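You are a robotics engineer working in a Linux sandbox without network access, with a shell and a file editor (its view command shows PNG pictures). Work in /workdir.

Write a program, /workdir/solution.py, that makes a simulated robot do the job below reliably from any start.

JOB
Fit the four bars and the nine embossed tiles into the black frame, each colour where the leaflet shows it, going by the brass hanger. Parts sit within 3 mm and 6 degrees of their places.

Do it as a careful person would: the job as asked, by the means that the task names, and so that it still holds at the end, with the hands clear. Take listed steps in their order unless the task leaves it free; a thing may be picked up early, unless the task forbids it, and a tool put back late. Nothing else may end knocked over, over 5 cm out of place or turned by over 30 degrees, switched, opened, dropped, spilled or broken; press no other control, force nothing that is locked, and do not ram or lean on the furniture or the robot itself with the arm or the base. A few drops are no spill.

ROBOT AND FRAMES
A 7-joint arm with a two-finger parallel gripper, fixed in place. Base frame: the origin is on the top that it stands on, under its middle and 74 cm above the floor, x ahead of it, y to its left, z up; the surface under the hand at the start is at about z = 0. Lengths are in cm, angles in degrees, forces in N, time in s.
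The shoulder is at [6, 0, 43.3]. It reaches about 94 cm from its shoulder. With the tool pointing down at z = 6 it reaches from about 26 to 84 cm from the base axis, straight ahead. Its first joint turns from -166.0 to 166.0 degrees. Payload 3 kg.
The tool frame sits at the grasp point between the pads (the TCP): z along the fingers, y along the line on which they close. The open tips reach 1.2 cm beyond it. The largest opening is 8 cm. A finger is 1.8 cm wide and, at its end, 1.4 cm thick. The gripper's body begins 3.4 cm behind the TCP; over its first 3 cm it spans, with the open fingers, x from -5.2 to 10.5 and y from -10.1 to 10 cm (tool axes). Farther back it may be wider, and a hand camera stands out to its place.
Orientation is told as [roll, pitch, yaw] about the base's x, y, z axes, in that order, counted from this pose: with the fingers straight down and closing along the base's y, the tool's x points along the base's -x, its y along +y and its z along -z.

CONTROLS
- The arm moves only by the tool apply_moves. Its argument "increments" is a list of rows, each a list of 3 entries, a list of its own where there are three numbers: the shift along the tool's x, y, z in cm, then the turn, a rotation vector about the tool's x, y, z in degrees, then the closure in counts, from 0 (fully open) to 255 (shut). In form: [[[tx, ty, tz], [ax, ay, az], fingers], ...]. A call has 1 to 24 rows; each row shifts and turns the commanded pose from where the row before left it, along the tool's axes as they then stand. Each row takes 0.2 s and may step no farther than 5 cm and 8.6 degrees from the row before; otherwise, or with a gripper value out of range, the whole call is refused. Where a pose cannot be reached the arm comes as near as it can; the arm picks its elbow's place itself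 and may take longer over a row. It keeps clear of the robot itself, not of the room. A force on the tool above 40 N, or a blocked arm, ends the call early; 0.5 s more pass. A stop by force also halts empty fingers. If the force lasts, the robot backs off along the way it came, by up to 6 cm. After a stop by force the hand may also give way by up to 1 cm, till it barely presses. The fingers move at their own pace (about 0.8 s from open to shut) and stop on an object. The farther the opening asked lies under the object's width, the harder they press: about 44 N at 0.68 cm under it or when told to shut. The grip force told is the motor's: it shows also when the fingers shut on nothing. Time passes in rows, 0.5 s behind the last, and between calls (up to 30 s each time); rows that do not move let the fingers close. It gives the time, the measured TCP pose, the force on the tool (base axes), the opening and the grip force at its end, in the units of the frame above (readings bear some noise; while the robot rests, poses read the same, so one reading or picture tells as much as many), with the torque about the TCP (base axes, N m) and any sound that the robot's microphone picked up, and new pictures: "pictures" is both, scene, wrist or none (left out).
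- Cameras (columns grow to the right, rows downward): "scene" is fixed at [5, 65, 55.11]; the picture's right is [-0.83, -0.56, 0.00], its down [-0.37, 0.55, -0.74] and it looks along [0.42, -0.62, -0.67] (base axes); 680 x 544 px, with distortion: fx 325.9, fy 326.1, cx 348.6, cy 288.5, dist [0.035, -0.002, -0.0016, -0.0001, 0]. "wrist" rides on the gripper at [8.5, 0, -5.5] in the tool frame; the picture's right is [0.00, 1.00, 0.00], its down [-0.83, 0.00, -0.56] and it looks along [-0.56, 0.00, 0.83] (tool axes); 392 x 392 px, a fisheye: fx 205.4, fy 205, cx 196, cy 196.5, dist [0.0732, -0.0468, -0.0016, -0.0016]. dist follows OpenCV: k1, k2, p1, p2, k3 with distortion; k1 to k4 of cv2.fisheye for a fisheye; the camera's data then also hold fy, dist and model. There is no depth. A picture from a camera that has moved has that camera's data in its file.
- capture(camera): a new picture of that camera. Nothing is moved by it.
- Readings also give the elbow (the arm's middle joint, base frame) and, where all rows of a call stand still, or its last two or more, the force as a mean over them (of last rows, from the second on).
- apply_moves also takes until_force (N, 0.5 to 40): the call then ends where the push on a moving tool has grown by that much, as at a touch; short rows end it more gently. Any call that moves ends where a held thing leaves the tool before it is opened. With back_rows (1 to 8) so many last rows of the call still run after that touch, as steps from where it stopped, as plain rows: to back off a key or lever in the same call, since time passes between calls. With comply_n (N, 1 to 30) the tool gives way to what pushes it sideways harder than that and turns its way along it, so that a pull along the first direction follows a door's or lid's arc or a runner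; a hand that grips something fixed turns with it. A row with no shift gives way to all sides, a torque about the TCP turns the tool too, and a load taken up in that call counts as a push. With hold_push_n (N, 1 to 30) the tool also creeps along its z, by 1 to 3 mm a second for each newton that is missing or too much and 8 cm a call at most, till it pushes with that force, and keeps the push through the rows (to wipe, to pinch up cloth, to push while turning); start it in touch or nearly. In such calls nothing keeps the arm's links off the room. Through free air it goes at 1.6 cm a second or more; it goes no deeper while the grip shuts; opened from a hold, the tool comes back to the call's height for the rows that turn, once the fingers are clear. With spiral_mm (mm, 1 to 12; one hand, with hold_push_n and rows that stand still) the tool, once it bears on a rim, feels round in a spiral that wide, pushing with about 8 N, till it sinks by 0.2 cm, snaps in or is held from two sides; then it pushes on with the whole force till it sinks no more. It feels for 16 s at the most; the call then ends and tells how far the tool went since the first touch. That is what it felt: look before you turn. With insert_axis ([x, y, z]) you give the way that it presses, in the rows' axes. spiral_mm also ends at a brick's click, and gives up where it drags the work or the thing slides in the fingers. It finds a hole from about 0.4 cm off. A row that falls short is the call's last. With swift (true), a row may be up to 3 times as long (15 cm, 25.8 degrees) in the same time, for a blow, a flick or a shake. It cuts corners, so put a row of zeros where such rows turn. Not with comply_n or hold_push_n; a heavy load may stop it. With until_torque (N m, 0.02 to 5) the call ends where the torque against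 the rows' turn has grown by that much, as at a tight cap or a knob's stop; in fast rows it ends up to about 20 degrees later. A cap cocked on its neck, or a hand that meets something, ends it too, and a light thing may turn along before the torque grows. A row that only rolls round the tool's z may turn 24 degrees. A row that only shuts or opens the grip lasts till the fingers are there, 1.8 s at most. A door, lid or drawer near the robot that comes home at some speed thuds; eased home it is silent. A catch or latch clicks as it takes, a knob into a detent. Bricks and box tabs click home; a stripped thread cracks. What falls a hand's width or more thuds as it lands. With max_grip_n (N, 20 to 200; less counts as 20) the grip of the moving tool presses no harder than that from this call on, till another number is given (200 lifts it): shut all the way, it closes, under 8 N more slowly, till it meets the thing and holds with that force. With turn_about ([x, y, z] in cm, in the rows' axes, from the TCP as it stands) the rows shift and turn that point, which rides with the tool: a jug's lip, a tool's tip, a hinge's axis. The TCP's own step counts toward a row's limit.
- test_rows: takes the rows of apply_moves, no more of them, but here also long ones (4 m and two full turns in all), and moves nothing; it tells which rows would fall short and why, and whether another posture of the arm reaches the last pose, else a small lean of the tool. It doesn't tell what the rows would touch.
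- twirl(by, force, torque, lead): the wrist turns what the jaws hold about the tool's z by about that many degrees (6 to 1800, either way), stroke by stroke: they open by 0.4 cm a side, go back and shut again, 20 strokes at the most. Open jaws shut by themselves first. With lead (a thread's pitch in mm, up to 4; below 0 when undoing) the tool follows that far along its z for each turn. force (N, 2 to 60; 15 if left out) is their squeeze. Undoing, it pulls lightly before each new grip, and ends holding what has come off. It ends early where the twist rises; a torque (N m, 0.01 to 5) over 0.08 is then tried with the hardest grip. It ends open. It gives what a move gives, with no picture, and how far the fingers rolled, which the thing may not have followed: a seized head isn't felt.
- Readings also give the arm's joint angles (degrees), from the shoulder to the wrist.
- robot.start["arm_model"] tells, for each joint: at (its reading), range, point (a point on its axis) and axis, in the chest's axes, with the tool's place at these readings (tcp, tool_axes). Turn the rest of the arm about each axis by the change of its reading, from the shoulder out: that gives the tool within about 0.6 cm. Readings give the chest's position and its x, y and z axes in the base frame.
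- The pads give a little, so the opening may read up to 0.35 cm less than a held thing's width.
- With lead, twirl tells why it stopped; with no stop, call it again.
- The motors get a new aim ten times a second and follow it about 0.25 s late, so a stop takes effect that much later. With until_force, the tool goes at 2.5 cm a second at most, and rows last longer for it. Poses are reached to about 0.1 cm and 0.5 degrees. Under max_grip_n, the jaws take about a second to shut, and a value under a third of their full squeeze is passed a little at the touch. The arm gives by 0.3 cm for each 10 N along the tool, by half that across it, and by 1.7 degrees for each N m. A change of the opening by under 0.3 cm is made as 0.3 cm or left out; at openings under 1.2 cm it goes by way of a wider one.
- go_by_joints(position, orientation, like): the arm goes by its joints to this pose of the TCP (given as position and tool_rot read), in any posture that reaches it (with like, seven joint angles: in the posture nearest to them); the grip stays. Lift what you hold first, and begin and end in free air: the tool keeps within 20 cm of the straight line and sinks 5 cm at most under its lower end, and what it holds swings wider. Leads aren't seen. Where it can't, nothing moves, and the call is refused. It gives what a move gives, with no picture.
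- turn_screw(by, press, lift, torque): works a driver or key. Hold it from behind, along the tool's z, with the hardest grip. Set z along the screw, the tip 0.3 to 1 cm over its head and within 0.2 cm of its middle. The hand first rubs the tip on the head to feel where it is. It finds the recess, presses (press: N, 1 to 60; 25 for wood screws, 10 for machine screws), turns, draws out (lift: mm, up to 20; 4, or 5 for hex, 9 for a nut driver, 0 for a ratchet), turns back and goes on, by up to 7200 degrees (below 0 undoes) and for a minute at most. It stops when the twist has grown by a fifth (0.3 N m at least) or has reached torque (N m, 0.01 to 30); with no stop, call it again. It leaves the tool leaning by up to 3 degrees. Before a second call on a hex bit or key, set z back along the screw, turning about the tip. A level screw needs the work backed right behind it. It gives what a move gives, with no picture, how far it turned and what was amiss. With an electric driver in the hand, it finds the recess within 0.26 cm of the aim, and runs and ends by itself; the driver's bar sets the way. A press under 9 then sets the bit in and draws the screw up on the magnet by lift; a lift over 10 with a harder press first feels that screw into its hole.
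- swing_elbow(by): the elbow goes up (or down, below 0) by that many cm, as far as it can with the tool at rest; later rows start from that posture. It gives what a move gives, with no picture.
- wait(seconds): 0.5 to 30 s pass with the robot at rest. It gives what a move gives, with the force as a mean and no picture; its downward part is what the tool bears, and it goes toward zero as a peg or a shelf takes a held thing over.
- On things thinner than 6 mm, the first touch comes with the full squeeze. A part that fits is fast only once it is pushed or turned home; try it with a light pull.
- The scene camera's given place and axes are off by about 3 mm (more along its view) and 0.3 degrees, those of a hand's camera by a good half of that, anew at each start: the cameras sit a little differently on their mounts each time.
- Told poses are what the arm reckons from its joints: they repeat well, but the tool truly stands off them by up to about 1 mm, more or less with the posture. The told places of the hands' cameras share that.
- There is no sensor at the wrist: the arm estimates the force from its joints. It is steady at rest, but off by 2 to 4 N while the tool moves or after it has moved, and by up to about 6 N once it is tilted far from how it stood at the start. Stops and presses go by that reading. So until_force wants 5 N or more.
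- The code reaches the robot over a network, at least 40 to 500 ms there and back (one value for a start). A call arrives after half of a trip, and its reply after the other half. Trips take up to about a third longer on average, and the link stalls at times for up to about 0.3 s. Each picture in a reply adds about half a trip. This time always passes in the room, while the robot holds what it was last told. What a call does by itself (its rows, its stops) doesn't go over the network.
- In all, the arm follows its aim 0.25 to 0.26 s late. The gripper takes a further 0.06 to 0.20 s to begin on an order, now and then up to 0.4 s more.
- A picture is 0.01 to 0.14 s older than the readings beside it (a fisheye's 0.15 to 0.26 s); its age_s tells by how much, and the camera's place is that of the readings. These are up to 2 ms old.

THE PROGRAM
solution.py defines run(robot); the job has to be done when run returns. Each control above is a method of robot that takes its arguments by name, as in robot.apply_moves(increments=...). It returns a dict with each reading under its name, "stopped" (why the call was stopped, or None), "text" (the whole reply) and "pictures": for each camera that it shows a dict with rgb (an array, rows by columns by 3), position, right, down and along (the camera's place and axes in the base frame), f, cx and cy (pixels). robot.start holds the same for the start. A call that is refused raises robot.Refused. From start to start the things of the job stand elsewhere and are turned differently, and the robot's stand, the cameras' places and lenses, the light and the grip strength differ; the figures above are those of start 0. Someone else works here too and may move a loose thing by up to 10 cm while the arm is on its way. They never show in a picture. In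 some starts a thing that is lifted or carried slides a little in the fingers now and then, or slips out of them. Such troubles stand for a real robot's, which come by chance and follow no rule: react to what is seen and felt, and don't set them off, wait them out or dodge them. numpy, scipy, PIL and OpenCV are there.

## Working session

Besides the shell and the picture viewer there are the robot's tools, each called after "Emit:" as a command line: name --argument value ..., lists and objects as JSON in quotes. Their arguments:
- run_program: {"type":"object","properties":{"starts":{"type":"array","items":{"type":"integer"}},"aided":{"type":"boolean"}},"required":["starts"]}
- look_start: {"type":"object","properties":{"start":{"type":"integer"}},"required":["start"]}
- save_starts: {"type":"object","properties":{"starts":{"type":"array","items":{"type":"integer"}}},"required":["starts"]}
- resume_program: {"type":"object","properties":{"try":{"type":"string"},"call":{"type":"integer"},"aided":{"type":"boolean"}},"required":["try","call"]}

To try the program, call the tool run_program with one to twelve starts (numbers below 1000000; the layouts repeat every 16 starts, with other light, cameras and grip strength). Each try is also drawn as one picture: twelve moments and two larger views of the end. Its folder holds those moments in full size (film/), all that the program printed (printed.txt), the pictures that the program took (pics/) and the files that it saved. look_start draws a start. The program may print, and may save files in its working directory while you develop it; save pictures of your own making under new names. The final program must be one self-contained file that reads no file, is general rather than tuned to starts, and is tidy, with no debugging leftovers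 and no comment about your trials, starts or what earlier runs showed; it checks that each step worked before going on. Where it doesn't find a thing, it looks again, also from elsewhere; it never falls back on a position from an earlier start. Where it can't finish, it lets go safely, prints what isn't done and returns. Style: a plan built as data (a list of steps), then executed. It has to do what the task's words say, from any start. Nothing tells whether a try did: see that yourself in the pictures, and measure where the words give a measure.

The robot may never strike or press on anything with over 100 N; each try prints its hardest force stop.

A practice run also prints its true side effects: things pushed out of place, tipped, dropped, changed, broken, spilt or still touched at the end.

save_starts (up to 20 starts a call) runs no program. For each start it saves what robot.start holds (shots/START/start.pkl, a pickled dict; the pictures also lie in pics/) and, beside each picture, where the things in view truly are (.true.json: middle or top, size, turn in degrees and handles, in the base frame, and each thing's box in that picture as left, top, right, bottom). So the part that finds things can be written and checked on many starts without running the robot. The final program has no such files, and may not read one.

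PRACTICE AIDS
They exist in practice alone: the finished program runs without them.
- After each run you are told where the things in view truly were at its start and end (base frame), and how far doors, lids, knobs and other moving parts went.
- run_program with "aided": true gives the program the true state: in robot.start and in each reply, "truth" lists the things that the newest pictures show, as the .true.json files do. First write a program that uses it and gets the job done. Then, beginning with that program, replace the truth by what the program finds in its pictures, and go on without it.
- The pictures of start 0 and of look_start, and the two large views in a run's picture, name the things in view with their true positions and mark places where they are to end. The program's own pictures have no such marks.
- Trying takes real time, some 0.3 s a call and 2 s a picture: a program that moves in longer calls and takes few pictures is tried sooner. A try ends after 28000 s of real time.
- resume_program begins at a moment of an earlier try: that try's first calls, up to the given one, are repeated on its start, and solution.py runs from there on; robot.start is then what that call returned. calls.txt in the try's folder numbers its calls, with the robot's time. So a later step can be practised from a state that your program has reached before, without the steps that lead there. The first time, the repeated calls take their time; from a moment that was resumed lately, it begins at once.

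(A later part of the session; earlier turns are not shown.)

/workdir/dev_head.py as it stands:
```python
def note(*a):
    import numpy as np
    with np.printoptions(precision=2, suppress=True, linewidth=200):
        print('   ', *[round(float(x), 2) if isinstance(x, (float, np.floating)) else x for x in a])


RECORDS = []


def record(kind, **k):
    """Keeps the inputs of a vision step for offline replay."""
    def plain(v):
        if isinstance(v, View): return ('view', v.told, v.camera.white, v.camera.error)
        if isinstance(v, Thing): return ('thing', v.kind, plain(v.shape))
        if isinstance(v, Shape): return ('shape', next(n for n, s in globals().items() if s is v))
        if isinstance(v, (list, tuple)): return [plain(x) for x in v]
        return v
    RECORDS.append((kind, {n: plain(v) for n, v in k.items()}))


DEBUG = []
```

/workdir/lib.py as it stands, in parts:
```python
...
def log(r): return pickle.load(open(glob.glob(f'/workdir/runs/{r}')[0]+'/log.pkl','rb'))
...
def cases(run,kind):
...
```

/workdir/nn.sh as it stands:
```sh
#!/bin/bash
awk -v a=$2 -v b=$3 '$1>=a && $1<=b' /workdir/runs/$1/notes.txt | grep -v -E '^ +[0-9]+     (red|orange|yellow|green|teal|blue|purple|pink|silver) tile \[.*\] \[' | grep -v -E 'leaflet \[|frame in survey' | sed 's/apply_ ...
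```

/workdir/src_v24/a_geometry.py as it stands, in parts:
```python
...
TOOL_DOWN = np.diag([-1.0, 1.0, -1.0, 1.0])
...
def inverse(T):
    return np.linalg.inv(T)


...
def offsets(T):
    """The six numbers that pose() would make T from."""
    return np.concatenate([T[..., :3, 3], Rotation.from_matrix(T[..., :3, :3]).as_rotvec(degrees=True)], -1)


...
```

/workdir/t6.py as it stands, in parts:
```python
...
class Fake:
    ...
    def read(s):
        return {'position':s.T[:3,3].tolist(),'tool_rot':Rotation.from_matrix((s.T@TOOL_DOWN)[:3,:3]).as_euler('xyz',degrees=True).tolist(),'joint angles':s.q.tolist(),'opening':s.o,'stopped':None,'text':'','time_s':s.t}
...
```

Emit:
run_program --starts '[96,316,229,277,315,317,295,338,356,290,263,265]' --aided false

```text
start 96: the program ran to its end; ended at 517 s after 330 calls; force stops 0; side effects: none; picture: runs/044_start96/film.png
truly, at the start (base frame, cm): tile frame middle [31.1, 17.7, 0.9], turned -88.0 degrees; dark bar middle [20.9, 40.7, 1.4], turned -80.0 degrees; dark bar middle [30.2, 50.1, 1.4], turned -83.0 degrees; pale bar middle [25.3, 45.9, 1.4], turned 104.0 degrees; pale bar middle [40.8, 47.2, 1.4], turned 114.0 degrees; purple embossed tile middle [33.0, -6.9, 1.9], turned -56.0 degrees; orange embossed tile middle [42.0, -14.3, 1.9], turned 14.0 degrees; teal embossed tile middle [21.1, -6.0, 1.9], turned -88.0 degrees; green embossed tile middle [21.4, -13.6, 1.9], turned -88.0 degrees; silver embossed tile middle [37.5, 3.6, 1.9], turned -177.0 degrees; pink embossed tile middle [20.9, 1.6, 1.9], turned -88.0 degrees; red embossed tile middle [40.5, -5.4, 1.9], turned 147.0 degrees; blue embossed tile middle [28.5, 1.8, 1.9], turned -88.0 degrees; yellow embossed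 tile middle [31.4, -20.2, 1.8], turned -121.0 degrees; craft foil roll middle [63.0, -33.0, 7.5], turned 90.0 degrees; inked tile board middle [29.7, -6.7, 0.4], turned -88.0 degrees
truly, at the end (base frame, cm): tile frame middle [31.1, 17.7, 0.9], turned -89.0 degrees; dark bar middle [33.1, 17.7, 1.2], turned -89.0 degrees; dark bar middle [27.7, 17.6, 1.2], turned -89.0 degrees; pale bar middle [30.3, 20.4, 1.2], turned 1.0 degrees; pale bar middle [30.5, 15.0, 1.2], turned 1.0 degrees; purple embossed tile middle [24.9, 23.1, 1.7], turned 1.0 degrees; orange embossed tile middle [25.0, 17.5, 1.7], turned 91.0 degrees; teal embossed tile middle [25.1, 12.1, 1.7], turned -89.0 degrees; green embossed tile middle [30.2, 23.0, 1.7], turned -89.0 degrees; silver embossed tile middle [30.3, 17.8, 1.7], turned -179.0 degrees; pink embossed tile middle [30.5, 12.2, 1.7], turned -89.0 degrees; red embossed tile middle [35.8, 23.1, 1.7], turned -179.0 degrees; blue embossed tile middle [35.7, 17.7, 1.7], turned 1.0 degrees; yellow embossed tile middle [35.9, 12.4, 1.7], turned -88.0 degrees; tile panel leaflet middle [57.6, 20.2, 13.3], turned -88.0 degrees; inked tile board middle [29.7, -6.7, 0.4], turned -88.0 degrees
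 223     unfolded 0 0 [  36.    4.   16.   -0.   -0. -177.] [   7.    4.    0.  172.   -0.    4. -176.]
 292     unfolded 0 0 [ 36. -15.  16.   7.   8. -77.] [-32.   6.   6. 162.  22.  19.  31.]
 323       press red tile 0.04
 327       press teal tile 0.02
 330     unfolded 0 0 [38. 12. 19.  0.  0.  1.] [ 19.  -0.   2. 166.   0.  14.  19.]
 330 All four bars and nine tiles sit in the frame.

start 316: the program ran to its end; ended at 565 s after 337 calls; force stops 0; side effects: none; picture: runs/044_start316/film.png
truly, at the start (base frame, cm): tile frame middle [29.0, 26.2, 0.9], turned -89.0 degrees; dark bar middle [18.3, 44.9, 1.3], turned -170.0 degrees; dark bar middle [32.5, 55.4, 1.4], turned -85.0 degrees; pale bar middle [27.5, 54.9, 1.4], turned -85.0 degrees; pale bar middle [38.2, 59.9, 1.4], turned -105.0 degrees; purple embossed tile middle [27.8, -1.2, 1.9], turned -89.0 degrees; orange embossed tile middle [38.4, -10.8, 1.9], turned -79.0 degrees; teal embossed tile middle [20.2, -1.3, 1.9], turned -89.0 degrees; green embossed tile middle [20.4, -8.9, 1.9], turned -89.0 degrees; silver embossed tile middle [40.5, 5.8, 1.9], turned -1.0 degrees; pink embossed tile middle [20.0, 6.3, 1.9], turned -89.0 degrees; red embossed tile middle [39.4, -2.3, 1.9], turned 6.0 degrees; blue embossed tile middle [27.6, 6.4, 1.9], turned -89.0 degrees; yellow embossed tile middle [32.3, -13.2, 1.9], turned -120.0 degrees; inked tile board middle [28.8, -2.1, 0.4], turned -89.0 degrees; craft foil roll middle [63.0, -28.0, 7.5], turned 90.0 degrees
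truly, at the end (base frame, cm): tile frame middle [29.1, 25.8, 0.9], turned -88.0 degrees; dark bar middle [31.1, 25.9, 1.2], turned -88.0 degrees; dark bar middle [25.8, 25.7, 1.2], turned -88.0 degrees; pale bar middle [28.4, 28.5, 1.2], turned -178.0 degrees; pale bar middle [28.6, 23.1, 1.2], turned -178.0 degrees; purple embossed tile middle [22.8, 31.1, 1.7], turned -88.0 degrees; orange embossed tile middle [23.2, 25.6, 1.7], turned 1.0 degrees; teal embossed tile middle [23.2, 20.2, 1.7], turned -88.0 degrees; green embossed tile middle [28.2, 31.2, 1.7], turned -88.0 degrees; silver embossed tile middle [28.4, 25.7, 1.7], turned 2.0 degrees; pink embossed tile middle [28.6, 20.4, 1.7], turned -88.0 degrees; red embossed tile middle [33.6, 31.4, 1.7], turned 92.0 degrees; blue embossed tile middle [33.8, 25.9, 1.7], turned 2.0 degrees; yellow embossed tile middle [34.0, 20.6, 1.7], turned -88.0 degrees; tile panel leaflet middle [57.4, 23.0, 13.3], turned -92.0 degrees; frame bar board middle [30.9, 56.2, 0.4], turned -85.0 degrees
  18     unfolded 0 0 [36. 45. 16.  0. -5. 11.] [ 61.  26.  -4. 131.  -7.  20.  53.]
  41     unfolded 0 0 [36. 55. 16. -0.  0. 95.] [ 61.  37.   0. 108.  -1.  35. -33.]
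 226     unfolded 0 0 [36.  6. 16.  0.  0. -1.] [  8.   4.   2. 171.  -1.   5.  13.]
 334       press purple tile 0.02
 337     unfolded 0 0 [38. 31. 19.  0. -0.  2.] [ 44.  11.   0. 148.  -0.  21.  42.]
 337 All four bars and nine tiles sit in the frame.

start 229: the program ran to its end; ended at 542 s after 327 calls; force stops 0; side effects: none; picture: runs/044_start229/film.png
truly, at the start (base frame, cm): tile frame middle [28.6, 35.6, 0.9], turned -97.0 degrees; dark bar middle [21.2, 56.3, 1.4], turned -82.0 degrees; dark bar middle [32.4, 61.9, 1.4], turned -85.0 degrees; pale bar middle [27.4, 61.5, 1.4], turned -85.0 degrees; pale bar middle [35.8, 51.5, 1.4], turned -176.0 degrees; purple embossed tile middle [28.0, 7.5, 1.9], turned -90.0 degrees; orange embossed tile middle [35.9, -7.4, 1.7], turned 81.0 degrees; teal embossed tile middle [20.4, 7.5, 1.9], turned -90.0 degrees; green embossed tile middle [20.4, -0.1, 1.9], turned -90.0 degrees; silver embossed tile middle [35.7, 19.4, 1.9], turned 91.0 degrees; pink embossed tile middle [20.4, 15.1, 1.9], turned -90.0 degrees; red embossed tile middle [40.1, 3.8, 1.9], turned -163.0 degrees; blue embossed tile middle [26.5, 20.2, 1.7], turned 116.0 degrees; yellow embossed tile middle [28.0, -0.1, 1.9], turned -90.0 degrees; frame bar board middle [30.8, 62.8, 0.4], turned -85.0 degrees; tile panel leaflet middle [57.9, 42.3, 13.3], turned -91.0 degrees
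truly, at the end (base frame, cm): tile frame middle [28.2, 34.9, 0.9], turned -98.0 degrees; dark bar middle [30.3, 34.6, 1.2], turned -97.0 degrees; dark bar middle [24.9, 35.3, 1.2], turned -98.0 degrees; pale bar middle [27.2, 32.3, 1.2], turned 172.0 degrees; pale bar middle [28.0, 37.7, 1.2], turned 172.0 degrees; purple embossed tile middle [22.9, 41.1, 1.7], turned -99.0 degrees; orange embossed tile middle [22.2, 35.7, 1.7], turned 174.0 degrees; teal embossed tile middle [21.4, 30.3, 1.7], turned -98.0 degrees; green embossed tile middle [28.3, 40.3, 1.7], turned -98.0 degrees; silver embossed tile middle [27.6, 34.9, 1.7], turned 82.0 degrees; pink embossed tile middle [26.8, 29.6, 1.7], turned -98.0 degrees; red embossed tile middle [33.5, 39.6, 1.7], turned -98.0 degrees; blue embossed tile middle [32.8, 34.2, 1.7], turned 83.0 degrees; yellow embossed tile middle [32.2, 29.0, 1.7], turned -8.0 degrees; tile panel leaflet middle [57.9, 42.3, 13.3], turned -91.0 degrees; frame bar board middle [30.8, 62.8, 0.4], turned -85.0 degrees
  18     unfolded 0 0 [36. 56. 16.  0.  0. 98.] [ 61.  38.   1. 106.  -1.  36. -35.]
 225     unfolded 0 0 [36. 19. 16.  0. -0. -1.] [ 32.   8.   1. 163.  -0.   9.  33.]
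 292     unfolded 0 0 [ 36.  -6.  16.   2.   8. -98.] [-14.   4.   5. 168.  22.  14.  67.]
 324       press purple tile 0.04
 327     unfolded 0 0 [38. 41. 19.  0.  0. -7.] [ 52.  20.   0. 133.  -0.  27.  60.]
 327 All four bars and nine tiles sit in the frame.

start 277: the program ran to its end; ended at 565 s after 325 calls; force stops 0; side effects: none; picture: runs/044_start277/film.png
truly, at the start (base frame, cm): tile frame middle [28.6, 35.6, 0.9], turned -97.0 degrees; dark bar middle [21.2, 56.3, 1.4], turned -82.0 degrees; dark bar middle [32.4, 61.9, 1.4], turned -85.0 degrees; pale bar middle [27.4, 61.5, 1.4], turned -85.0 degrees; pale bar middle [35.8, 51.5, 1.4], turned -176.0 degrees; purple embossed tile middle [28.0, 7.5, 1.9], turned -90.0 degrees; orange embossed tile middle [35.9, -7.4, 1.7], turned 81.0 degrees; teal embossed tile middle [20.4, 7.5, 1.9], turned -90.0 degrees; green embossed tile middle [20.4, -0.1, 1.9], turned -90.0 degrees; silver embossed tile middle [35.7, 19.4, 1.9], turned 91.0 degrees; pink embossed tile middle [20.4, 15.1, 1.9], turned -90.0 degrees; red embossed tile middle [40.1, 3.8, 1.9], turned -163.0 degrees; blue embossed tile middle [26.5, 20.2, 1.7], turned 116.0 degrees; yellow embossed tile middle [28.0, -0.1, 1.9], turned -90.0 degrees; frame bar board middle [30.8, 62.8, 0.4], turned -85.0 degrees; tile panel leaflet middle [57.9, 42.3, 13.3], turned -91.0 degrees
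truly, at the end (base frame, cm): tile frame middle [28.3, 35.6, 0.9], turned -97.0 degrees; dark bar middle [30.4, 35.4, 1.2], turned -97.0 degrees; dark bar middle [25.0, 36.0, 1.2], turned -97.0 degrees; pale bar middle [27.4, 33.0, 1.2], turned 173.0 degrees; pale bar middle [28.0, 38.4, 1.2], turned 173.0 degrees; purple embossed tile middle [23.0, 41.6, 1.7], turned -97.0 degrees; orange embossed tile middle [22.3, 36.3, 1.7], turned 171.0 degrees; teal embossed tile middle [21.6, 30.9, 1.7], turned -97.0 degrees; green embossed tile middle [28.3, 41.0, 1.7], turned -96.0 degrees; silver embossed tile middle [27.6, 35.6, 1.7], turned 83.0 degrees; pink embossed tile middle [27.0, 30.3, 1.7], turned -97.0 degrees; red embossed tile middle [33.7, 40.3, 1.7], turned -97.0 degrees; blue embossed tile middle [33.0, 35.0, 1.7], turned 83.0 degrees; yellow embossed tile middle [32.4, 29.7, 1.7], turned -6.0 degrees; tile panel leaflet middle [57.9, 42.3, 13.3], turned -91.0 degrees; frame bar board middle [30.8, 62.8, 0.4], turned -85.0 degrees
  18     unfolded 0 0 [36. 56. 16. -0.  0. 98.] [ 61.  38.   2. 106.  -2.  36. -35.]
 224     unfolded 0 0 [36. 19. 16. -0. -0.  1.] [ 34.   8.  -1. 162.  -0.   9.  33.]
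 293       press teal tile 0.0
 325     unfolded 0 0 [ 38.  37.  19.   0.   0. 148.] [ 47.  16.   2. 139.  -2.  24. -98.]
 325 All four bars and nine tiles sit in the frame.

start 315: the program ran to its end; ended at 679 s after 361 calls; force stops 0; side effects: none; picture: runs/044_start315/film.png
truly, at the start (base frame, cm): tile frame middle [34.3, 14.7, 0.9], turned -88.0 degrees; dark bar middle [16.6, 31.5, 1.3], turned -140.0 degrees; dark bar middle [31.1, 43.0, 1.4], turned -86.0 degrees; pale bar middle [26.1, 42.7, 1.4], turned -86.0 degrees; pale bar middle [38.5, 47.1, 1.4], turned 116.0 degrees; purple embossed tile middle [31.5, -10.3, 1.9], turned -6.0 degrees; orange embossed tile middle [37.5, -24.4, 1.9], turned 78.0 degrees; teal embossed tile middle [23.8, -10.5, 1.9], turned 97.0 degrees; green embossed tile middle [20.8, -19.6, 1.9], turned -92.0 degrees; silver embossed tile middle [40.5, 0.6, 1.6], turned -70.0 degrees; pink embossed tile middle [21.3, -4.4, 1.9], turned -92.0 degrees; red embossed tile middle [43.5, -11.6, 1.7], turned 168.0 degrees; blue embossed tile middle [28.9, -4.7, 1.9], turned -92.0 degrees; yellow embossed tile middle [26.5, -23.0, 1.9], turned 180.0 degrees; inked tile board middle [29.6, -13.3, 0.4], turned -92.0 degrees; craft foil roll middle [63.0, -38.0, 7.5], turned 90.0 degrees
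truly, at the end (base frame, cm): tile frame middle [34.3, 15.1, 0.9], turned -89.0 degrees; dark bar middle [36.4, 15.2, 1.2], turned 91.0 degrees; dark bar middle [31.0, 15.1, 1.2], turned -89.0 degrees; pale bar middle [33.6, 17.9, 1.2], turned -179.0 degrees; pale bar middle [33.7, 12.5, 1.2], turned 1.0 degrees; purple embossed tile middle [28.1, 20.5, 1.7], turned 91.0 degrees; orange embossed tile middle [28.2, 15.1, 1.7], turned -179.0 degrees; teal embossed tile middle [28.3, 9.7, 1.7], turned 91.0 degrees; green embossed tile middle [33.6, 20.5, 1.7], turned 1.0 degrees; silver embossed tile middle [33.6, 15.2, 1.7], turned -89.0 degrees; pink embossed tile middle [33.7, 9.7, 1.7], turned -89.0 degrees; red embossed tile middle [38.9, 20.6, 1.7], turned -179.0 degrees; blue embossed tile middle [39.0, 15.2, 1.7], turned 1.0 degrees; yellow embossed tile middle [39.1, 9.9, 1.7], turned -88.0 degrees; tile panel leaflet middle [58.3, 13.2, 13.3], turned -90.0 degrees; frame bar board middle [29.5, 44.0, 0.4], turned -86.0 degrees
  87     unfolded 0 0 [ 36.  47.  16.  -0.   0. 116.] [ 56.  29.   1. 124.  -2.  27. -58.]
 182       press blue tile 0.03
 208     unfolded 0 0 [ 36.  -4.  16.  40.  -1. 173.] [  -8.    9.    0.  155.   -4.   42. -182.]
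 254     unfolded 0 0 [ 36. -10.  16.   0.   0.  84.] [ -19.    5.   -0.  170.   -0.    6. -103.]
 302     unfolded 0 0 [  36.  -24.   16.    0.   -0. -101.] [-38.  11.  -1. 158.   2.  11.  60.]
 310 Trouble at 'fit the orange tile': the fingers missed the orange tile
 321     unfolded 0 0 [  36.  -15.   16.    0.   -0. -103.] [-28.   6.   1. 166.   0.   7.  77.]
 347       press orange tile 0.04
 358       press purple tile 0.05
 361     unfolded 0 0 [ 38.  21.  19.   0.   0. -45.] [ 34.   4.  -1. 160.   1.  16.  77.]
 361 All four bars and nine tiles sit in the frame.

start 317: the program ran to its end; ended at 632 s after 393 calls; force stops 0; side effects: none; picture: runs/044_start317/film.png
truly, at the start (base frame, cm): tile frame middle [29.7, 14.1, 0.9], turned -2.0 degrees; dark bar middle [20.5, 37.3, 1.4], turned 79.0 degrees; dark bar middle [33.6, 35.7, 1.4], turned 91.0 degrees; pale bar middle [25.9, 46.2, 1.4], turned -91.0 degrees; pale bar middle [41.0, 40.7, 1.4], turned 107.0 degrees; purple embossed tile middle [29.0, -13.3, 1.9], turned -84.0 degrees; orange embossed tile middle [42.1, -20.3, 1.9], turned 61.0 degrees; teal embossed tile middle [21.4, -14.1, 1.9], turned -84.0 degrees; green embossed tile middle [22.2, -21.7, 1.9], turned -84.0 degrees; silver embossed tile middle [35.8, -2.2, 1.9], turned 29.0 degrees; pink embossed tile middle [22.6, -8.2, 1.9], turned 94.0 degrees; red embossed tile middle [37.4, -9.6, 1.9], turned -117.0 degrees; blue embossed tile middle [28.1, -5.7, 1.9], turned -84.0 degrees; yellow embossed tile middle [33.4, -23.1, 1.9], turned 52.0 degrees; craft foil roll middle [63.0, -38.0, 7.5], turned 90.0 degrees; inked tile board middle [30.1, -14.2, 0.4], turned -84.0 degrees
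truly, at the end (base frame, cm): tile frame middle [30.1, 13.5, 0.9], turned -2.0 degrees; dark bar middle [30.0, 10.2, 1.2], turned -2.0 degrees; dark bar middle [30.1, 15.6, 1.2], turned 178.0 degrees; pale bar middle [32.7, 12.8, 1.2], turned -92.0 degrees; pale bar middle [27.3, 13.0, 1.2], turned 88.0 degrees; purple embossed tile middle [24.5, 7.6, 1.7], turned -92.0 degrees; orange embossed tile middle [30.0, 7.4, 1.7], turned 88.0 degrees; teal embossed tile middle [35.4, 7.3, 1.7], turned -2.0 degrees; green embossed tile middle [24.6, 13.0, 1.7], turned -1.0 degrees; silver embossed tile middle [30.1, 12.8, 1.7], turned 88.0 degrees; pink embossed tile middle [35.4, 12.7, 1.7], turned 179.0 degrees; red embossed tile middle [24.9, 18.4, 1.7], turned -92.0 degrees; blue embossed tile middle [30.2, 18.2, 1.7], turned -1.0 degrees; yellow embossed tile middle [35.5, 18.0, 1.7], turned 89.0 degrees; tile panel leaflet middle [58.2, 13.0, 13.3], turned -91.0 degrees; inked tile board middle [30.1, -14.2, 0.4], turned -84.0 degrees
   1. 165.   0.  14. -10.]
  13     unfolded 0 0 [ 38.  16.  19.  -0.   0. 110.] [ 28.   2.  -1. 164.  -0.  15. -83.]
  46     unfolded 0 0 [36. 37. 16.  0. -0. 79.] [ 53.  20.  -2. 141.   2.  19. -29.]
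 173 Trouble at 'fit the blue tile': the fingers met something on their way to the blue tile
 232     staging pink tile square_takes
 232     staging teal tile square_takes
 272     unfolded 0 0 [36. -2. 16.  0.  0. 29.] [ -4.   3.  -0. 172.   2.   5. -34.]
 308     unfolded 0 -60 [ 36. -13.  16.  -0.  10.   6.] [ 20.   8. -40. 163.   3.  20. -29.]
 331     unfolded 0 0 [ 36. -23.  16.   0.  -0.   0.] [-38.  10.  -0. 159.   1.  11. -39.]
 383     unfolded 0 0 [38. 14. 19.  0. -0. 28.] [ 25.   0.  -1. 165.   1.  14.  -5.]
 390       press purple tile 0.02
 393     unfolded 0 0 [38.  8. 19.  0.  0. -2.] [ 12.  -2.   2. 168.   1.  14.  14.]
 393 All four bars and nine tiles sit in the frame.

start 295: the program ran to its end; ended at 511 s after 333 calls; force stops 0; side effects: none; picture: runs/044_start295/film.png
truly, at the start (base frame, cm): tile frame middle [28.8, 34.5, 0.9], turned -83.0 degrees; dark bar middle [18.0, 57.2, 1.4], turned -53.0 degrees; dark bar middle [29.4, 62.8, 1.4], turned -79.0 degrees; pale bar middle [28.4, 54.6, 1.4], turned 101.0 degrees; pale bar middle [34.7, 69.2, 1.4], turned 77.0 degrees; purple embossed tile middle [28.2, 10.9, 1.9], turned 31.0 degrees; orange embossed tile middle [42.3, -1.0, 1.7], turned -72.0 degrees; teal embossed tile middle [21.3, 10.4, 1.9], turned -99.0 degrees; green embossed tile middle [20.2, 2.9, 1.9], turned -99.0 degrees; silver embossed tile middle [42.2, 18.8, 1.9], turned 89.0 degrees; pink embossed tile middle [22.5, 17.9, 1.9], turned -99.0 degrees; red embossed tile middle [39.3, 13.0, 1.9], turned -162.0 degrees; blue embossed tile middle [30.0, 18.3, 1.9], turned 123.0 degrees; yellow embossed tile middle [28.9, -1.1, 1.9], turned 29.0 degrees; frame bar board middle [27.7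, 63.5, 0.4], turned -79.0 degrees
truly, at the end (base frame, cm): tile frame middle [27.7, 34.3, 0.9], turned -85.0 degrees; dark bar middle [29.8, 34.5, 1.2], turned -85.0 degrees; dark bar middle [24.4, 34.0, 1.2], turned -85.0 degrees; pale bar middle [26.8, 37.0, 1.2], turned 5.0 degrees; pale bar middle [27.4, 31.6, 1.2], turned 5.0 degrees; purple embossed tile middle [21.2, 39.1, 1.7], turned 5.0 degrees; orange embossed tile middle [21.7, 33.7, 1.7], turned 5.0 degrees; teal embossed tile middle [22.1, 28.3, 1.7], turned -85.0 degrees; green embossed tile middle [26.6, 39.6, 1.7], turned -85.0 degrees; silver embossed tile middle [27.1, 34.3, 1.7], turned 95.0 degrees; pink embossed tile middle [27.6, 28.9, 1.7], turned -86.0 degrees; red embossed tile middle [31.9, 40.1, 1.7], turned -85.0 degrees; blue embossed tile middle [32.4, 34.7, 1.7], turned 95.0 degrees; yellow embossed tile middle [32.9, 29.4, 1.7], turned 95.0 degrees; tile panel leaflet middle [58.5, 39.1, 13.3], turned -90.0 degrees; frame bar board middle [27.7, 63.5, 0.4], turned -79.0 degrees
  18     unfolded 0 0 [ 36.  57.  16.  -0.   0. 127.] [ 60.  39.   2. 104.  -3.  37. -62.]
 202       press green tile -0.03
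 227     unfolded 0 0 [36. 19. 16. -0. -0.  1.] [ 34.   8.  -1. 163.  -0.   9.  32.]
 326       press green tile 0.03
 330       press purple tile 0.03
 333     unfolded 0 0 [38. 39. 19.  0.  0.  5.] [ 50.  18.   1. 136.   0.  26.  46.]
 333 All four bars and nine tiles sit in the frame.

start 338: the program ran to its end; ended at 772 s after 388 calls; force stops 0; side effects: none; picture: runs/044_start338/film.png
truly, at the start (base frame, cm): tile frame middle [33.4, 30.8, 0.9], turned -82.0 degrees; dark bar middle [13.0, 60.2, 1.1], turned -133.0 degrees; dark bar middle [31.4, 59.8, 1.4], turned -90.0 degrees; pale bar middle [25.6, 64.3, 1.4], turned 81.0 degrees; pale bar middle [35.9, 53.4, 1.4], turned 75.0 degrees; purple embossed tile middle [27.4, 3.1, 1.9], turned -53.0 degrees; orange embossed tile middle [42.0, -5.8, 1.7], turned 3.0 degrees; teal embossed tile middle [21.1, 6.2, 1.9], turned -98.0 degrees; green embossed tile middle [20.1, -1.4, 1.9], turned -98.0 degrees; silver embossed tile middle [41.6, 13.9, 1.9], turned -63.0 degrees; pink embossed tile middle [22.1, 13.7, 1.9], turned -98.0 degrees; red embossed tile middle [39.8, 2.0, 1.9], turned -127.0 degrees; blue embossed tile middle [30.2, 14.6, 1.9], turned 131.0 degrees; yellow embossed tile middle [26.4, -5.0, 1.9], turned 89.0 degrees; craft foil roll middle [63.0, -18.0, 7.5], turned 90.0 degrees; inked tile board middle [29.5, 4.0, 0.4], turned -98.0 degrees
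truly, at the end (base frame, cm): tile frame middle [32.8, 30.3, 0.9], turned -84.0 degrees; dark bar middle [29.4, 29.9, 1.2], turned -84.0 degrees; dark bar middle [34.8, 30.5, 1.2], turned -83.0 degrees; pale bar middle [32.5, 27.5, 1.2], turned 6.0 degrees; pale bar middle [31.8, 32.9, 1.2], turned 6.0 degrees; purple embossed tile middle [26.1, 34.9, 1.7], turned -84.0 degrees; orange embossed tile middle [26.7, 29.5, 1.7], turned 96.0 degrees; teal embossed tile middle [27.4, 24.2, 1.7], turned -84.0 degrees; green embossed tile middle [31.5, 35.5, 1.7], turned -84.0 degrees; silver embossed tile middle [32.1, 30.1, 1.7], turned 6.0 degrees; pink embossed tile middle [32.6, 24.7, 1.7], turned -83.0 degrees; red embossed tile middle [36.8, 36.1, 1.7], turned -84.0 degrees; blue embossed tile middle [37.4, 30.7, 1.7], turned -173.0 degrees; yellow embossed tile middle [38.0, 25.4, 1.7], turned 97.0 degrees; tile panel leaflet middle [56.3, 40.1, 13.3], turned -89.0 degrees; inked tile board middle [29.5, 4.0, 0.4], turned -98.0 degrees
  41     unfolded 0 0 [36. 60. 16.  1. -3. 47.] [ 63.  42.   0. 100.  -2.  35.  18.]
 160       press yellow tile 0.07
 185     unfolded 1 0 [ 36.  -1.  16.  38.  -2. 168.] [  -7.    9.    4.  156.    2.   41. -177.]
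 188 Trouble at 'fit the green tile': the green tile is not where it was
 200     unfolded 0 0 [36. -5. 16.  2. 19. -9.] [ -9.   6.  -0. 160.   1.  32.  -0.]
 247       press pink tile 0.03
 327 Trouble at 'fit the orange tile': the frame is not where it was
 353     unfolded 0 0 [ 36.  44.  16.  -0.   0. 179.] [  56.   26.   -0.  130.    0.   24. -124.]
 385       press yellow tile 0.04
 388     unfolded 0 0 [38. 26. 19. -0.  0.  7.] [ 39.   7.  -1. 154.   1.  18.  31.]
 388 All four bars and nine tiles sit in the frame.

start 356: the program ran to its end; ended at 541 s after 337 calls; force stops 0; side effects: none; picture: runs/044_start356/film.png
truly, at the start (base frame, cm): tile frame middle [31.6, 19.4, 0.9], turned -80.0 degrees; dark bar middle [18.0, 44.3, 1.4], turned 55.0 degrees; dark bar middle [31.8, 47.8, 1.4], turned 90.0 degrees; pale bar middle [25.6, 46.2, 1.4], turned -92.0 degrees; pale bar middle [40.7, 39.7, 1.4], turned 80.0 degrees; purple embossed tile middle [25.9, -4.9, 1.9], turned -16.0 degrees; orange embossed tile middle [42.9, -15.1, 1.6], turned 56.0 degrees; teal embossed tile middle [19.5, -6.6, 1.9], turned -89.0 degrees; green embossed tile middle [19.7, -14.2, 1.9], turned -89.0 degrees; silver embossed tile middle [42.0, -1.6, 1.7], turned -93.0 degrees; pink embossed tile middle [19.4, 1.0, 1.9], turned -89.0 degrees; red embossed tile middle [34.7, -6.2, 1.9], turned -89.0 degrees; blue embossed tile middle [28.2, 4.7, 1.9], turned 176.0 degrees; yellow embossed tile middle [28.6, -18.9, 1.9], turned 121.0 degrees; frame bar board middle [29.1, 47.1, 0.4], turned -92.0 degrees; tile panel leaflet middle [55.9, 19.8, 13.3], turned -93.0 degrees
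truly, at the end (base frame, cm): tile frame middle [32.0, 19.0, 0.9], turned -80.0 degrees; dark bar middle [28.7, 18.4, 1.2], turned 100.0 degrees; dark bar middle [34.0, 19.3, 1.2], turned 100.0 degrees; pale bar middle [31.8, 16.2, 1.2], turned -170.0 degrees; pale bar middle [30.9, 21.5, 1.2], turned -170.0 degrees; purple embossed tile middle [25.0, 23.2, 1.7], turned 9.0 degrees; orange embossed tile middle [26.0, 17.8, 1.7], turned 100.0 degrees; teal embossed tile middle [26.9, 12.5, 1.7], turned -80.0 degrees; green embossed tile middle [30.3, 24.1, 1.7], turned -80.0 degrees; silver embossed tile middle [31.4, 18.8, 1.7], turned 10.0 degrees; pink embossed tile middle [32.2, 13.5, 1.7], turned -80.0 degrees; red embossed tile middle [35.7, 25.1, 1.7], turned 11.0 degrees; blue embossed tile middle [36.6, 19.8, 1.7], turned -80.0 degrees; yellow embossed tile middle [37.6, 14.5, 1.7], turned -169.0 degrees; tile panel leaflet middle [55.9, 19.8, 13.3], turned -93.0 degrees; frame bar board middle [29.1, 47.1, 0.4], turned -92.0 degrees
  86     unfolded 0 0 [36. 46. 16. -0.  0. 88.] [ 55.  28.   1. 126.  -2.  26. -30.]
 228     unfolded 0 0 [36. -2. 16.  6.  5.  1.] [-11.   4.  10. 168.  22.  15. -24.]
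 334       press purple tile 0.03
 337     unfolded 0 0 [ 38.  23.  19.  -0.   0. 180.] [  34.    6.    2.  157.   -1.   17. -143.]
 337 All four bars and nine tiles sit in the frame.

start 290: the program ran to its end; ended at 576 s after 340 calls; force stops 0; side effects: none; picture: runs/044_start290/film.png
truly, at the start (base frame, cm): tile frame middle [33.4, 30.8, 0.9], turned -82.0 degrees; dark bar middle [13.0, 60.2, 1.1], turned -133.0 degrees; dark bar middle [31.4, 59.8, 1.4], turned -90.0 degrees; pale bar middle [25.6, 64.3, 1.4], turned 81.0 degrees; pale bar middle [35.9, 53.4, 1.4], turned 75.0 degrees; purple embossed tile middle [27.4, 3.1, 1.9], turned -53.0 degrees; orange embossed tile middle [42.0, -5.8, 1.7], turned 3.0 degrees; teal embossed tile middle [21.1, 6.2, 1.9], turned -98.0 degrees; green embossed tile middle [20.1, -1.4, 1.9], turned -98.0 degrees; silver embossed tile middle [41.6, 13.9, 1.9], turned -63.0 degrees; pink embossed tile middle [22.1, 13.7, 1.9], turned -98.0 degrees; red embossed tile middle [39.8, 2.0, 1.9], turned -127.0 degrees; blue embossed tile middle [30.2, 14.6, 1.9], turned 131.0 degrees; yellow embossed tile middle [26.4, -5.0, 1.9], turned 89.0 degrees; inked tile board middle [29.5, 4.0, 0.4], turned -98.0 degrees; tile panel leaflet middle [56.3, 40.1, 13.3], turned -89.0 degrees
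truly, at the end (base frame, cm): tile frame middle [33.8, 29.8, 0.9], turned -82.0 degrees; dark bar middle [30.5, 29.4, 1.2], turned -82.0 degrees; dark bar middle [35.8, 30.1, 1.2], turned -82.0 degrees; pale bar middle [33.5, 27.0, 1.2], turned 8.0 degrees; pale bar middle [32.8, 32.4, 1.2], turned 8.0 degrees; purple embossed tile middle [27.1, 34.4, 1.7], turned 7.0 degrees; orange embossed tile middle [27.8, 28.9, 1.7], turned 98.0 degrees; teal embossed tile middle [28.5, 23.6, 1.7], turned -83.0 degrees; green embossed tile middle [32.4, 35.0, 1.7], turned -83.0 degrees; silver embossed tile middle [33.1, 29.7, 1.7], turned 7.0 degrees; pink embossed tile middle [33.8, 24.4, 1.7], turned -83.0 degrees; red embossed tile middle [37.7, 35.7, 1.7], turned -82.0 degrees; blue embossed tile middle [38.5, 30.4, 1.7], turned -172.0 degrees; yellow embossed tile middle [39.3, 25.1, 1.7], turned 97.0 degrees; tile panel leaflet middle [56.3, 40.1, 13.3], turned -89.0 degrees; frame bar board middle [29.9, 60.8, 0.4], turned -90.0 degrees
  21 Trouble at 'fit the first dark bar': the dark bar is not where it was
 193     unfolded 1 0 [ 36.  -2.  16.  39.  -3. 168.] [  -8.    9.    4.  156.    2.   41. -178.]
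 337       press purple tile 0.0
 340     unfolded 0 0 [  38.   34.   19.   -0.   -0. -180.] [  48.   14.   -1.  143.    1.   23. -134.]
 340 All four bars and nine tiles sit in the frame.

start 263: the program ran to its end; ended at 683 s after 394 calls; force stops 0; side effects: none; picture: runs/044_start263/film.png
truly, at the start (base frame, cm): tile frame middle [28.8, 34.5, 0.9], turned -83.0 degrees; dark bar middle [18.0, 57.2, 1.4], turned -53.0 degrees; dark bar middle [29.4, 62.8, 1.4], turned -79.0 degrees; pale bar middle [28.4, 54.6, 1.4], turned 101.0 degrees; pale bar middle [34.7, 69.2, 1.4], turned 77.0 degrees; purple embossed tile middle [28.2, 10.9, 1.9], turned 31.0 degrees; orange embossed tile middle [42.3, -1.0, 1.7], turned -72.0 degrees; teal embossed tile middle [21.3, 10.4, 1.9], turned -99.0 degrees; green embossed tile middle [20.2, 2.9, 1.9], turned -99.0 degrees; silver embossed tile middle [42.2, 18.8, 1.9], turned 89.0 degrees; pink embossed tile middle [22.5, 17.9, 1.9], turned -99.0 degrees; red embossed tile middle [39.3, 13.0, 1.9], turned -162.0 degrees; blue embossed tile middle [30.0, 18.3, 1.9], turned 123.0 degrees; yellow embossed tile middle [28.9, -1.1, 1.9], turned 29.0 degrees; frame bar board middle [27.7, 63.5, 0.4], turned -79.0 degrees; inked tile board middle [29.7, 8.1, 0.4], turned -99.0 degrees
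truly, at the end (base frame, cm): tile frame middle [28.7, 33.9, 0.9], turned -82.0 degrees; dark bar middle [30.8, 34.1, 1.2], turned -82.0 degrees; dark bar middle [25.5, 33.4, 1.2], turned -82.0 degrees; pale bar middle [27.7, 36.4, 1.2], turned 8.0 degrees; pale bar middle [28.5, 31.1, 1.2], turned 8.0 degrees; purple embossed tile middle [22.0, 38.4, 1.7], turned 7.0 degrees; orange embossed tile middle [22.8, 33.0, 1.7], turned 7.0 degrees; teal embossed tile middle [23.5, 27.6, 1.7], turned -82.0 degrees; green embossed tile middle [27.3, 39.0, 1.7], turned -82.0 degrees; silver embossed tile middle [28.0, 33.7, 1.7], turned 98.0 degrees; pink embossed tile middle [28.8, 28.3, 1.7], turned -82.0 degrees; red embossed tile middle [32.6, 39.8, 1.7], turned -82.0 degrees; blue embossed tile middle [33.4, 34.5, 1.7], turned 99.0 degrees; yellow embossed tile middle [34.1, 29.1, 1.7], turned 99.0 degrees; tile panel leaflet middle [58.5, 39.1, 13.3], turned -90.0 degrees; inked tile board middle [29.7, 8.1, 0.4], turned -99.0 degrees
 60.  39.   2. 104.  -2.  37. -63.]
  65       press dark bar -0.01
  69       press dark bar 0.0
 253     unfolded 0 0 [36. 11. 16. -3. 10. 31.] [ 23.   6.  -3. 163.  -5.  21.  -6.]
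 309 Trouble at 'fit the orange tile': stopped in row 6: the held thing left the tool; the commanded pose is now the measured one
 328     unfolded 0 0 [ 36.   8.  16.   0.  -0. 122.] [  12.    4.    3.  170.   -1.    5. -106.]
 339 Trouble at 'fit the orange tile': stopped in row 7: the held thing left the tool; the commanded pose is now the measured one
 349     unfolded 0 0 [ 38.  18.  19.   0.  -0. -20.] [ 40.   2. -10. 162.   2.  16.  48.]
 360     unfolded 0 0 [ 36.  20.  16.   0.  -0. 154.] [  32.    9.    1.  162.    0.    9. -120.]
 391       press yellow tile 0.05
 394     unfolded 0 0 [38. 29. 19.  0. -0. 98.] [ 41.  10.   1. 150.   0.  20. -56.]
 394 All four bars and nine tiles sit in the frame.

start 265: the program ran to its end; ended at 669 s after 395 calls; force stops 0; side effects: none; picture: runs/044_start265/film.png
truly, at the start (base frame, cm): tile frame middle [30.0, 34.6, 0.9], turned -5.0 degrees; dark bar middle [19.6, 54.6, 1.4], turned 108.0 degrees; dark bar middle [29.6, 61.3, 1.4], turned -81.0 degrees; pale bar middle [24.6, 60.6, 1.4], turned -81.0 degrees; pale bar middle [40.1, 65.4, 1.4], turned -150.0 degrees; purple embossed tile middle [31.5, 8.6, 1.9], turned -94.0 degrees; orange embossed tile middle [42.9, -1.0, 1.7], turned -93.0 degrees; teal embossed tile middle [20.4, 7.5, 1.9], turned -90.0 degrees; green embossed tile middle [21.7, -5.3, 1.9], turned -97.0 degrees; silver embossed tile middle [35.6, 15.1, 1.9], turned -90.0 degrees; pink embossed tile middle [20.4, 15.1, 1.9], turned -90.0 degrees; red embossed tile middle [42.6, 7.5, 1.8], turned -125.0 degrees; blue embossed tile middle [27.1, 16.9, 1.9], turned 30.0 degrees; yellow embossed tile middle [30.6, -6.2, 1.9], turned 138.0 degrees; craft foil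 roll middle [63.0, -18.0, 7.5], turned 90.0 degrees; inked tile board middle [29.0, 6.5, 0.4], turned -90.0 degrees
truly, at the end (base frame, cm): tile frame middle [29.9, 34.0, 0.9], turned -5.0 degrees; dark bar middle [30.1, 36.0, 1.2], turned 175.0 degrees; dark bar middle [29.6, 30.6, 1.2], turned 175.0 degrees; pale bar middle [27.1, 33.6, 1.2], turned -95.0 degrees; pale bar middle [32.5, 33.1, 1.2], turned -95.0 degrees; purple embossed tile middle [24.0, 28.4, 1.7], turned -95.0 degrees; orange embossed tile middle [29.3, 27.9, 1.7], turned -6.0 degrees; teal embossed tile middle [34.7, 27.4, 1.7], turned -5.0 degrees; green embossed tile middle [24.5, 33.8, 1.7], turned -6.0 degrees; silver embossed tile middle [29.9, 33.2, 1.7], turned -95.0 degrees; pink embossed tile middle [35.3, 32.8, 1.7], turned 175.0 degrees; red embossed tile middle [25.0, 39.1, 1.7], turned -95.0 degrees; blue embossed tile middle [30.4, 38.7, 1.7], turned 85.0 degrees; yellow embossed tile middle [35.6, 38.1, 1.7], turned 175.0 degrees; tile panel leaflet middle [57.4, 37.3, 13.3], turned -93.0 degrees; frame bar board middle [28.0, 62.1, 0.4], turned -81.0 degrees
  29 Trouble at 'fit the first dark bar': stopped in row 9: the held thing left the tool; the commanded pose is now the measured one
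  64     unfolded 0 0 [36. 61. 16.  0.  0. 99.] [ 64.  44.  -0.  95.   0.  41. -35.]
 264 Trouble at 'fit the silver tile': the silver tile lies askew in the fingers
 291     unfolded 0 0 [  36.   16.   16.    0.    0. -180.] [  28.    7.    0.  166.    0.    7. -152.]
 337     unfolded 0 0 [36.  7. 16.  0. 36. -1.] [  9.  14.   2. 147.   8.  54.   5.]
 392       press red tile 0.1
 395     unfolded 0 0 [38. 39. 19.  0. -0. 85.] [ 49.  18.   2. 136.  -1.  26. -34.]
 395 All four bars and nine tiles sit in the frame.
```

```bash
cd /workdir; for x in "315 302 321" "317 165 186" "338 318 345" "265 253 303"; do set -- $x; echo "== $1"; awk -v a=$2 -v b=$3 '$1>=a && $1<=b' runs/044_start$1/notes.txt | grep -v -E 'leaflet \[' | grep -E 'Trouble|seen|grip|frame|met|examined|set down|'$( [ $1 = 315 ] && echo 'orange' || ([ $1 = 317 ] && echo blue || ([ $1 = 338 ] && echo orange || echo silver))) | sed 's/  */ /g' | cut -c1-130; done; grep -E '^ +1[0-9] +(orange|blue) tile' runs/044_start315/notes.txt runs/044_start317/notes.txt | sed 's/  */ /g' | cut -c1-120
```

```text
== 315
 304 orange tile [0. 0. 1.6 0. 0. 0. ] 5.4 0.9 559.5
 305 seen [-0.03 -0.03 0. 0. -0. -1.49] 0.0 0.83 [-36. 26. -1. 152. 4. 2. 61.]
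 310 Trouble at 'fit the orange tile': the fingers missed the orange tile
 320 frame in survey [0.96 0.96 0.48 0.59]
 320 orange tile [ 37.28 -15. 1.9 0. 0. -13.37] [0.45]
== 317
 167 frame [-0.21 0.16 -0.02 0.01 0.04 -0.03] 0.89
 169 blue tile [ 0.21 0. 1.15 0. 10. 0. ] 5.4 0.5 268.4
 170 seen [ 0.06 -0.05 0. 0. 0. 0.2 ] 0.0 0.71 [ -2. 20. -8. 172. 1. -3. -17.]
 173 met something 3.02 1.7
 173 Trouble at 'fit the blue tile': the fingers met something on their way to the blue tile
 182 frame in survey [0.98 0.99 0.21 0.66]
 182 blue tile [30.08 -7.85 1.9 -0. 0. 5.13] [0.39]
 185 blue tile [ -0.21 0. 1.15 0. -10. 0. ] 5.4 0.5 287.5
== 338
 318 seen [-0.07 -0.06 0.06 -1.1 0.42 -1.26] 17.24 0.61 [ 10. 28. -15. 144. 20. 27. 63.]
 327 grip [ 0.28 0.06 0.06 -0.43 -0.83 0.11] [0.57 0.48 0.41]
 327 frame [ 0.07 0.03 -0.03 0.02 0.01 0.07] 0.62
 327 Trouble at 'fit the orange tile': the frame is not where it was
 331 set down [32. 44. 5.1 0. 0. -0. ]
 344 frame in survey [0.96 0.96 0.62 0.5 ]
 344 orange tile [31.7 43.98 1.1 -0. -0. -0.54] [0.54]
== 265
 253 frame [-0.1 -0.25 0.01 -0.02 -0.02 -0.12] 0.84
 255 silver tile [0. 0. 1.6 0. 0. 0. ] 5.4 0.9 424.1
 256 seen [ 0.13 0.07 0. -0. -0. 1.57] 0.0 0.39 [ 25. 23. -2. 162. -15. -5. -50.]
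 264 grip [-0.03 -0.04 0.12 -0.25 1.23 0.11] [0.63 0.51 0.45]
 264 frame [-0.05 -0.02 0.05 0.06 -0.05 0.01] 0.86
 264 Trouble at 'fit the silver tile': the silver tile lies askew in the fingers
 268 set down [32. 16. 5.1 -0. 0. 90. ]
 282 frame in survey [0.98 0.98 0.42 0.24]
 282 silver tile [31.99 15.95 1.88 -2.98 6.62 -0.88] [0.35 0.07]
 290 examined silver tile 4 [32.09 16.06 1.91 -0. -0. -0.26] 0.0 0.47 [47, 36]
 293 silver tile [0. 0. 1.6 0. 0. 0. ] 5.4 0.9 524.1
 294 seen [ 0. -0.03 -0.01 -0. -0. -0.14] 0.0 0.42 [ 33. 22. -1. 167. -1. -9. -147.]
 302 grip [-0.02 -0.05 0.08 0.04 -0.51 0.08] [0.66 0.57 0.47]
 302 frame [ 0.03 -0. -0.01 0.11 -0.1 -0.05] 0.89
runs/044_start315/notes.txt: 13 orange tile [ 37.64 -24.36 1.9 0. 0. -10.61] [0.59]
runs/044_start315/notes.txt: 13 blue tile [29.01 -4.61 1.9 -0. 0. -2.27] [0.42]
runs/044_start317/notes.txt: 13 orange tile [ 42.01 -20.3 1.9 -0. 0. 61.45] [0.67]
runs/044_start317/notes.txt: 13 blue tile [28.03 -5.71 1.9 -0. 0. 6.19] [0.58]
```

```bash
cd /workdir && sed -n '60,90p' lib.py | cut -c1-200; cat > t56.py <<'E'
from lib import *
import re
rows=[]
for f in sorted(glob.glob('runs/0[234]*/notes.txt')):
    if int(f[5:8]) not in (22,23,24,34,44): continue
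    cur=None
    for l in open(f):
        m=re.match(r' *(\d+) +(\w+) tile \[(.*?)\] ([\d.]+) ([\d.]+) [\d.]+$',l)
        if m: cur=(m[2],np.array(m[3].split(),float),float(m[5]))
        m=re.match(r' *(\d+) +grip \[(.*?)\]',l)
        if m and cur: rows.append((f[5:-10],int(m[1]),*cur,np.array(m[2].split(),float))); cur=None
for k in ('silver',None):
    R=[r for r in rows if (r[2]=='silver')==(k=='silver')]; z=np.array([r[5][2] for r in R])
    print(k,len(R),np.percentile(z,[0,5,25,50,75,95,100]))
print([(r[0],r[1],r[2],r[4],round(r[5][2],2),round(r[5][4],1)) for r in rows if r[4]>=.9 and r[5][2]>0.1])
import collections; print(collections.Counter((r[2],r[4]) for r in rows if r[4]>=.7))
E
python3 t56.py; grep -l askew runs/*/notes.txt runs/*/printed.txt | tr '\n' ' '
```

```text
            m=[i for i,p,a in pics if abs(p-v[1][:3,3]).max()<1e-6]; i=min(m,key=lambda i:abs(i-at[0])); at[0]=i
            cam=Camera(); cam.white,cam.error=v[2:]; w=viewof(cam,L[i][2]); w.call=i; w.truth=L[i][2].get('truth',[]); return w
        if isinstance(v,tuple) and v[0]=='thing': return Thing(v[1],back(v[2]))
        if isinstance(v,tuple) and v[0]=='shape': return globals()[v[1]]
        if isinstance(v,list): return [back(x) for x in v]
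        return v
    import types
    for k,d in pickle.load(open(f'/workdir/runs/{run}/records.pkl','rb')):
        if k==kind: yield types.SimpleNamespace(run=run,**{n:back(v) for n,v in d.items()})
def truth_of(views,part,T):
    c=[t for v in views for t in v.truth if t['name'].startswith(part.kind)]
    return min(c,key=lambda t:np.linalg.norm(t['centre']-T[:3,3]),default=None)
def miss(T,t,part):
    return np.r_[T[:3,3]-t['centre'],wrap(heading(T)-t['yaw'],90 if part.shape is TILE else 180),tilt(T)-t['tilt']]
silver 40 [-0.07 -0.04  0.02  0.04  0.07  0.12  0.16]
None 324 [-1.04 -0.14 -0.01  0.04  0.09  0.14  0.24]
[('023_start8', 508, 'silver', 0.9, np.float64(0.16), np.float64(-1.6)), ('024_start71', 237, 'silver', 0.9, np.float64(0.12), np.float64(-0.3)), ('024_start74', 307, 'teal', 0.9, np.float64(0.15), np.float64(-1.1)), ('024_start75', 336, 'orange', 0.9, np.float64(0.11), np.float64(-0.1)), ('034_start81', 333, 'orange', 0.9, np.float64(0.12), np.float64(-0.4)), ('034_start84', 240, 'silver', 0.9, np.float64(0.13), np.float64(-1.3)), ('034_start84', 343, 'orange', 0.9, np.float64(0.16), np.float64(0.6)), ('034_start86', 169, 'blue', 0.9, np.float64(0.16), np.float64(-0.6)), ('044_start263', 371, 'orange', 0.9, np.float64(0.11), np.float64(-0.7)), ('044_start265', 264, 'silver', 0.9, np.float64(0.12), np.float64(1.2)), ('044_start277', 235, 'silver', 0.9, np.float64(0.11), np.float64(-0.7)), ('044_start356', 216, 'pink', 0.9, np.float64(0.11), np.float64(-0.9))]
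Counter({('silver', 0.9): 40, ('orange', 0.9): 39, ('blue', 0.9): 5, ('teal', 0.9): 5, ('green', 0.7): 2, ('green', 0.9): 2, ('purple', 0.9): 2, ('pink', 0.9): 1})
runs/011_start0/notes.txt runs/012_start0/notes.txt runs/012_start13/notes.txt runs/012_start2/notes.txt runs/013_start14/notes.txt runs/014_start4/notes.txt runs/015_start30/notes.txt runs/044_start265/notes.txt runs/011_start0/printed.txt runs/012_start0/printed.txt runs/012_start13/printed.txt runs/014_start4/printed.txt runs/015_start30/printed.txt runs/035_start95/printed.txt runs/044_start265/printed.txt 
```

```bash
cd /workdir && cat > t57.py <<'E'
from lib import *
run='044_start265'
g=[c for c in cases(run,'grip') if c.part.kind=='silver'][0]; print(g.view.call)
L=log(run)
for i in range(257,265): print(i,L[i][0],L[i][2].get('position') if isinstance(L[i][2],dict) else '',L[i][2].get('stopped'), L[i][2].get('tool_rot'))
print('grip before',offsets(inverse(g.view.tool)@g.guess@TOOL_DOWN))
E
python3 t57.py; ./nn.sh 044_start265 255 264
```

```text
264
257 test_rows None None None
258 apply_moves [35.76, 15.17, 6.92] None [0.1, -0.5, 89.8]
259 apply_moves [35.77, 15.11, 3.36] None [0.1, -0.4, 89.7]
260 apply_moves [35.77, 15.1, 3.38] None [0.2, -0.4, 89.7]
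261 apply_moves [35.77, 15.1, 3.38] None [0.2, -0.4, 89.7]
262 apply_moves [35.53, 15.17, 6.75] None [0.0, 0.3, 89.7]
263 test_rows None None None
264 apply_moves [30.67, 34.22, 6.61] None [-0.1, 0.0, 86.5]
grip before [-0.03  0.14  1.46  0.1   0.4   0.1 ]
 255 silver tile [0. 0. 1.6 0. 0. 0. ] 5.4 0.9 424.1
 256 seen [ 0.13 0.07 0. -0. -0. 1.57] 0.0 0.39 [ 25. 23. -2. 162. -15. -5. -50.]
 264 grip [-0.03 -0.04 0.12 -0.25 1.23 0.11] [0.63 0.51 0.45]
 264 frame [-0.05 -0.02 0.05 0.06 -0.05 0.01] 0.86
 264 Trouble at 'fit the silver tile': the silver tile lies askew in the fingers
```

```bash
cd /workdir && cat > t58.py <<'E'
import re,glob,numpy as np
out=[]
for f in sorted(glob.glob('runs/0[234]*/notes.txt')):
    if int(f[5:8]) not in (24,34,44): continue
    s=[(float(m[2]),int(m[1])) for m in re.finditer(r'(\d+) +frame \[.*?\] ([\d.]+)\n',open(f).read())]
    out.append((sorted(s)[:3],f[5:-10]))
for o in sorted(out)[:7]: print(o)
E
python3 t58.py; python3 t49.py 'runs/044*' 2>&1 | tail -20 | cut -c1-220
```

```text
([(0.62, 327), (0.78, 281), (0.8, 211)], '044_start338')
([(0.69, 306), (0.77, 317), (0.81, 29)], '044_start295')
([(0.7, 321), (0.75, 307), (0.8, 332)], '024_start67')
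([(0.7, 345), (0.85, 317), (0.85, 328)], '034_start82')
([(0.71, 307), (0.75, 318), (0.79, 292)], '024_start72')
([(0.72, 336), (0.81, 347), (0.89, 160)], '024_start75')
([(0.73, 308), (0.78, 319), (0.89, 212)], '034_start83')
```

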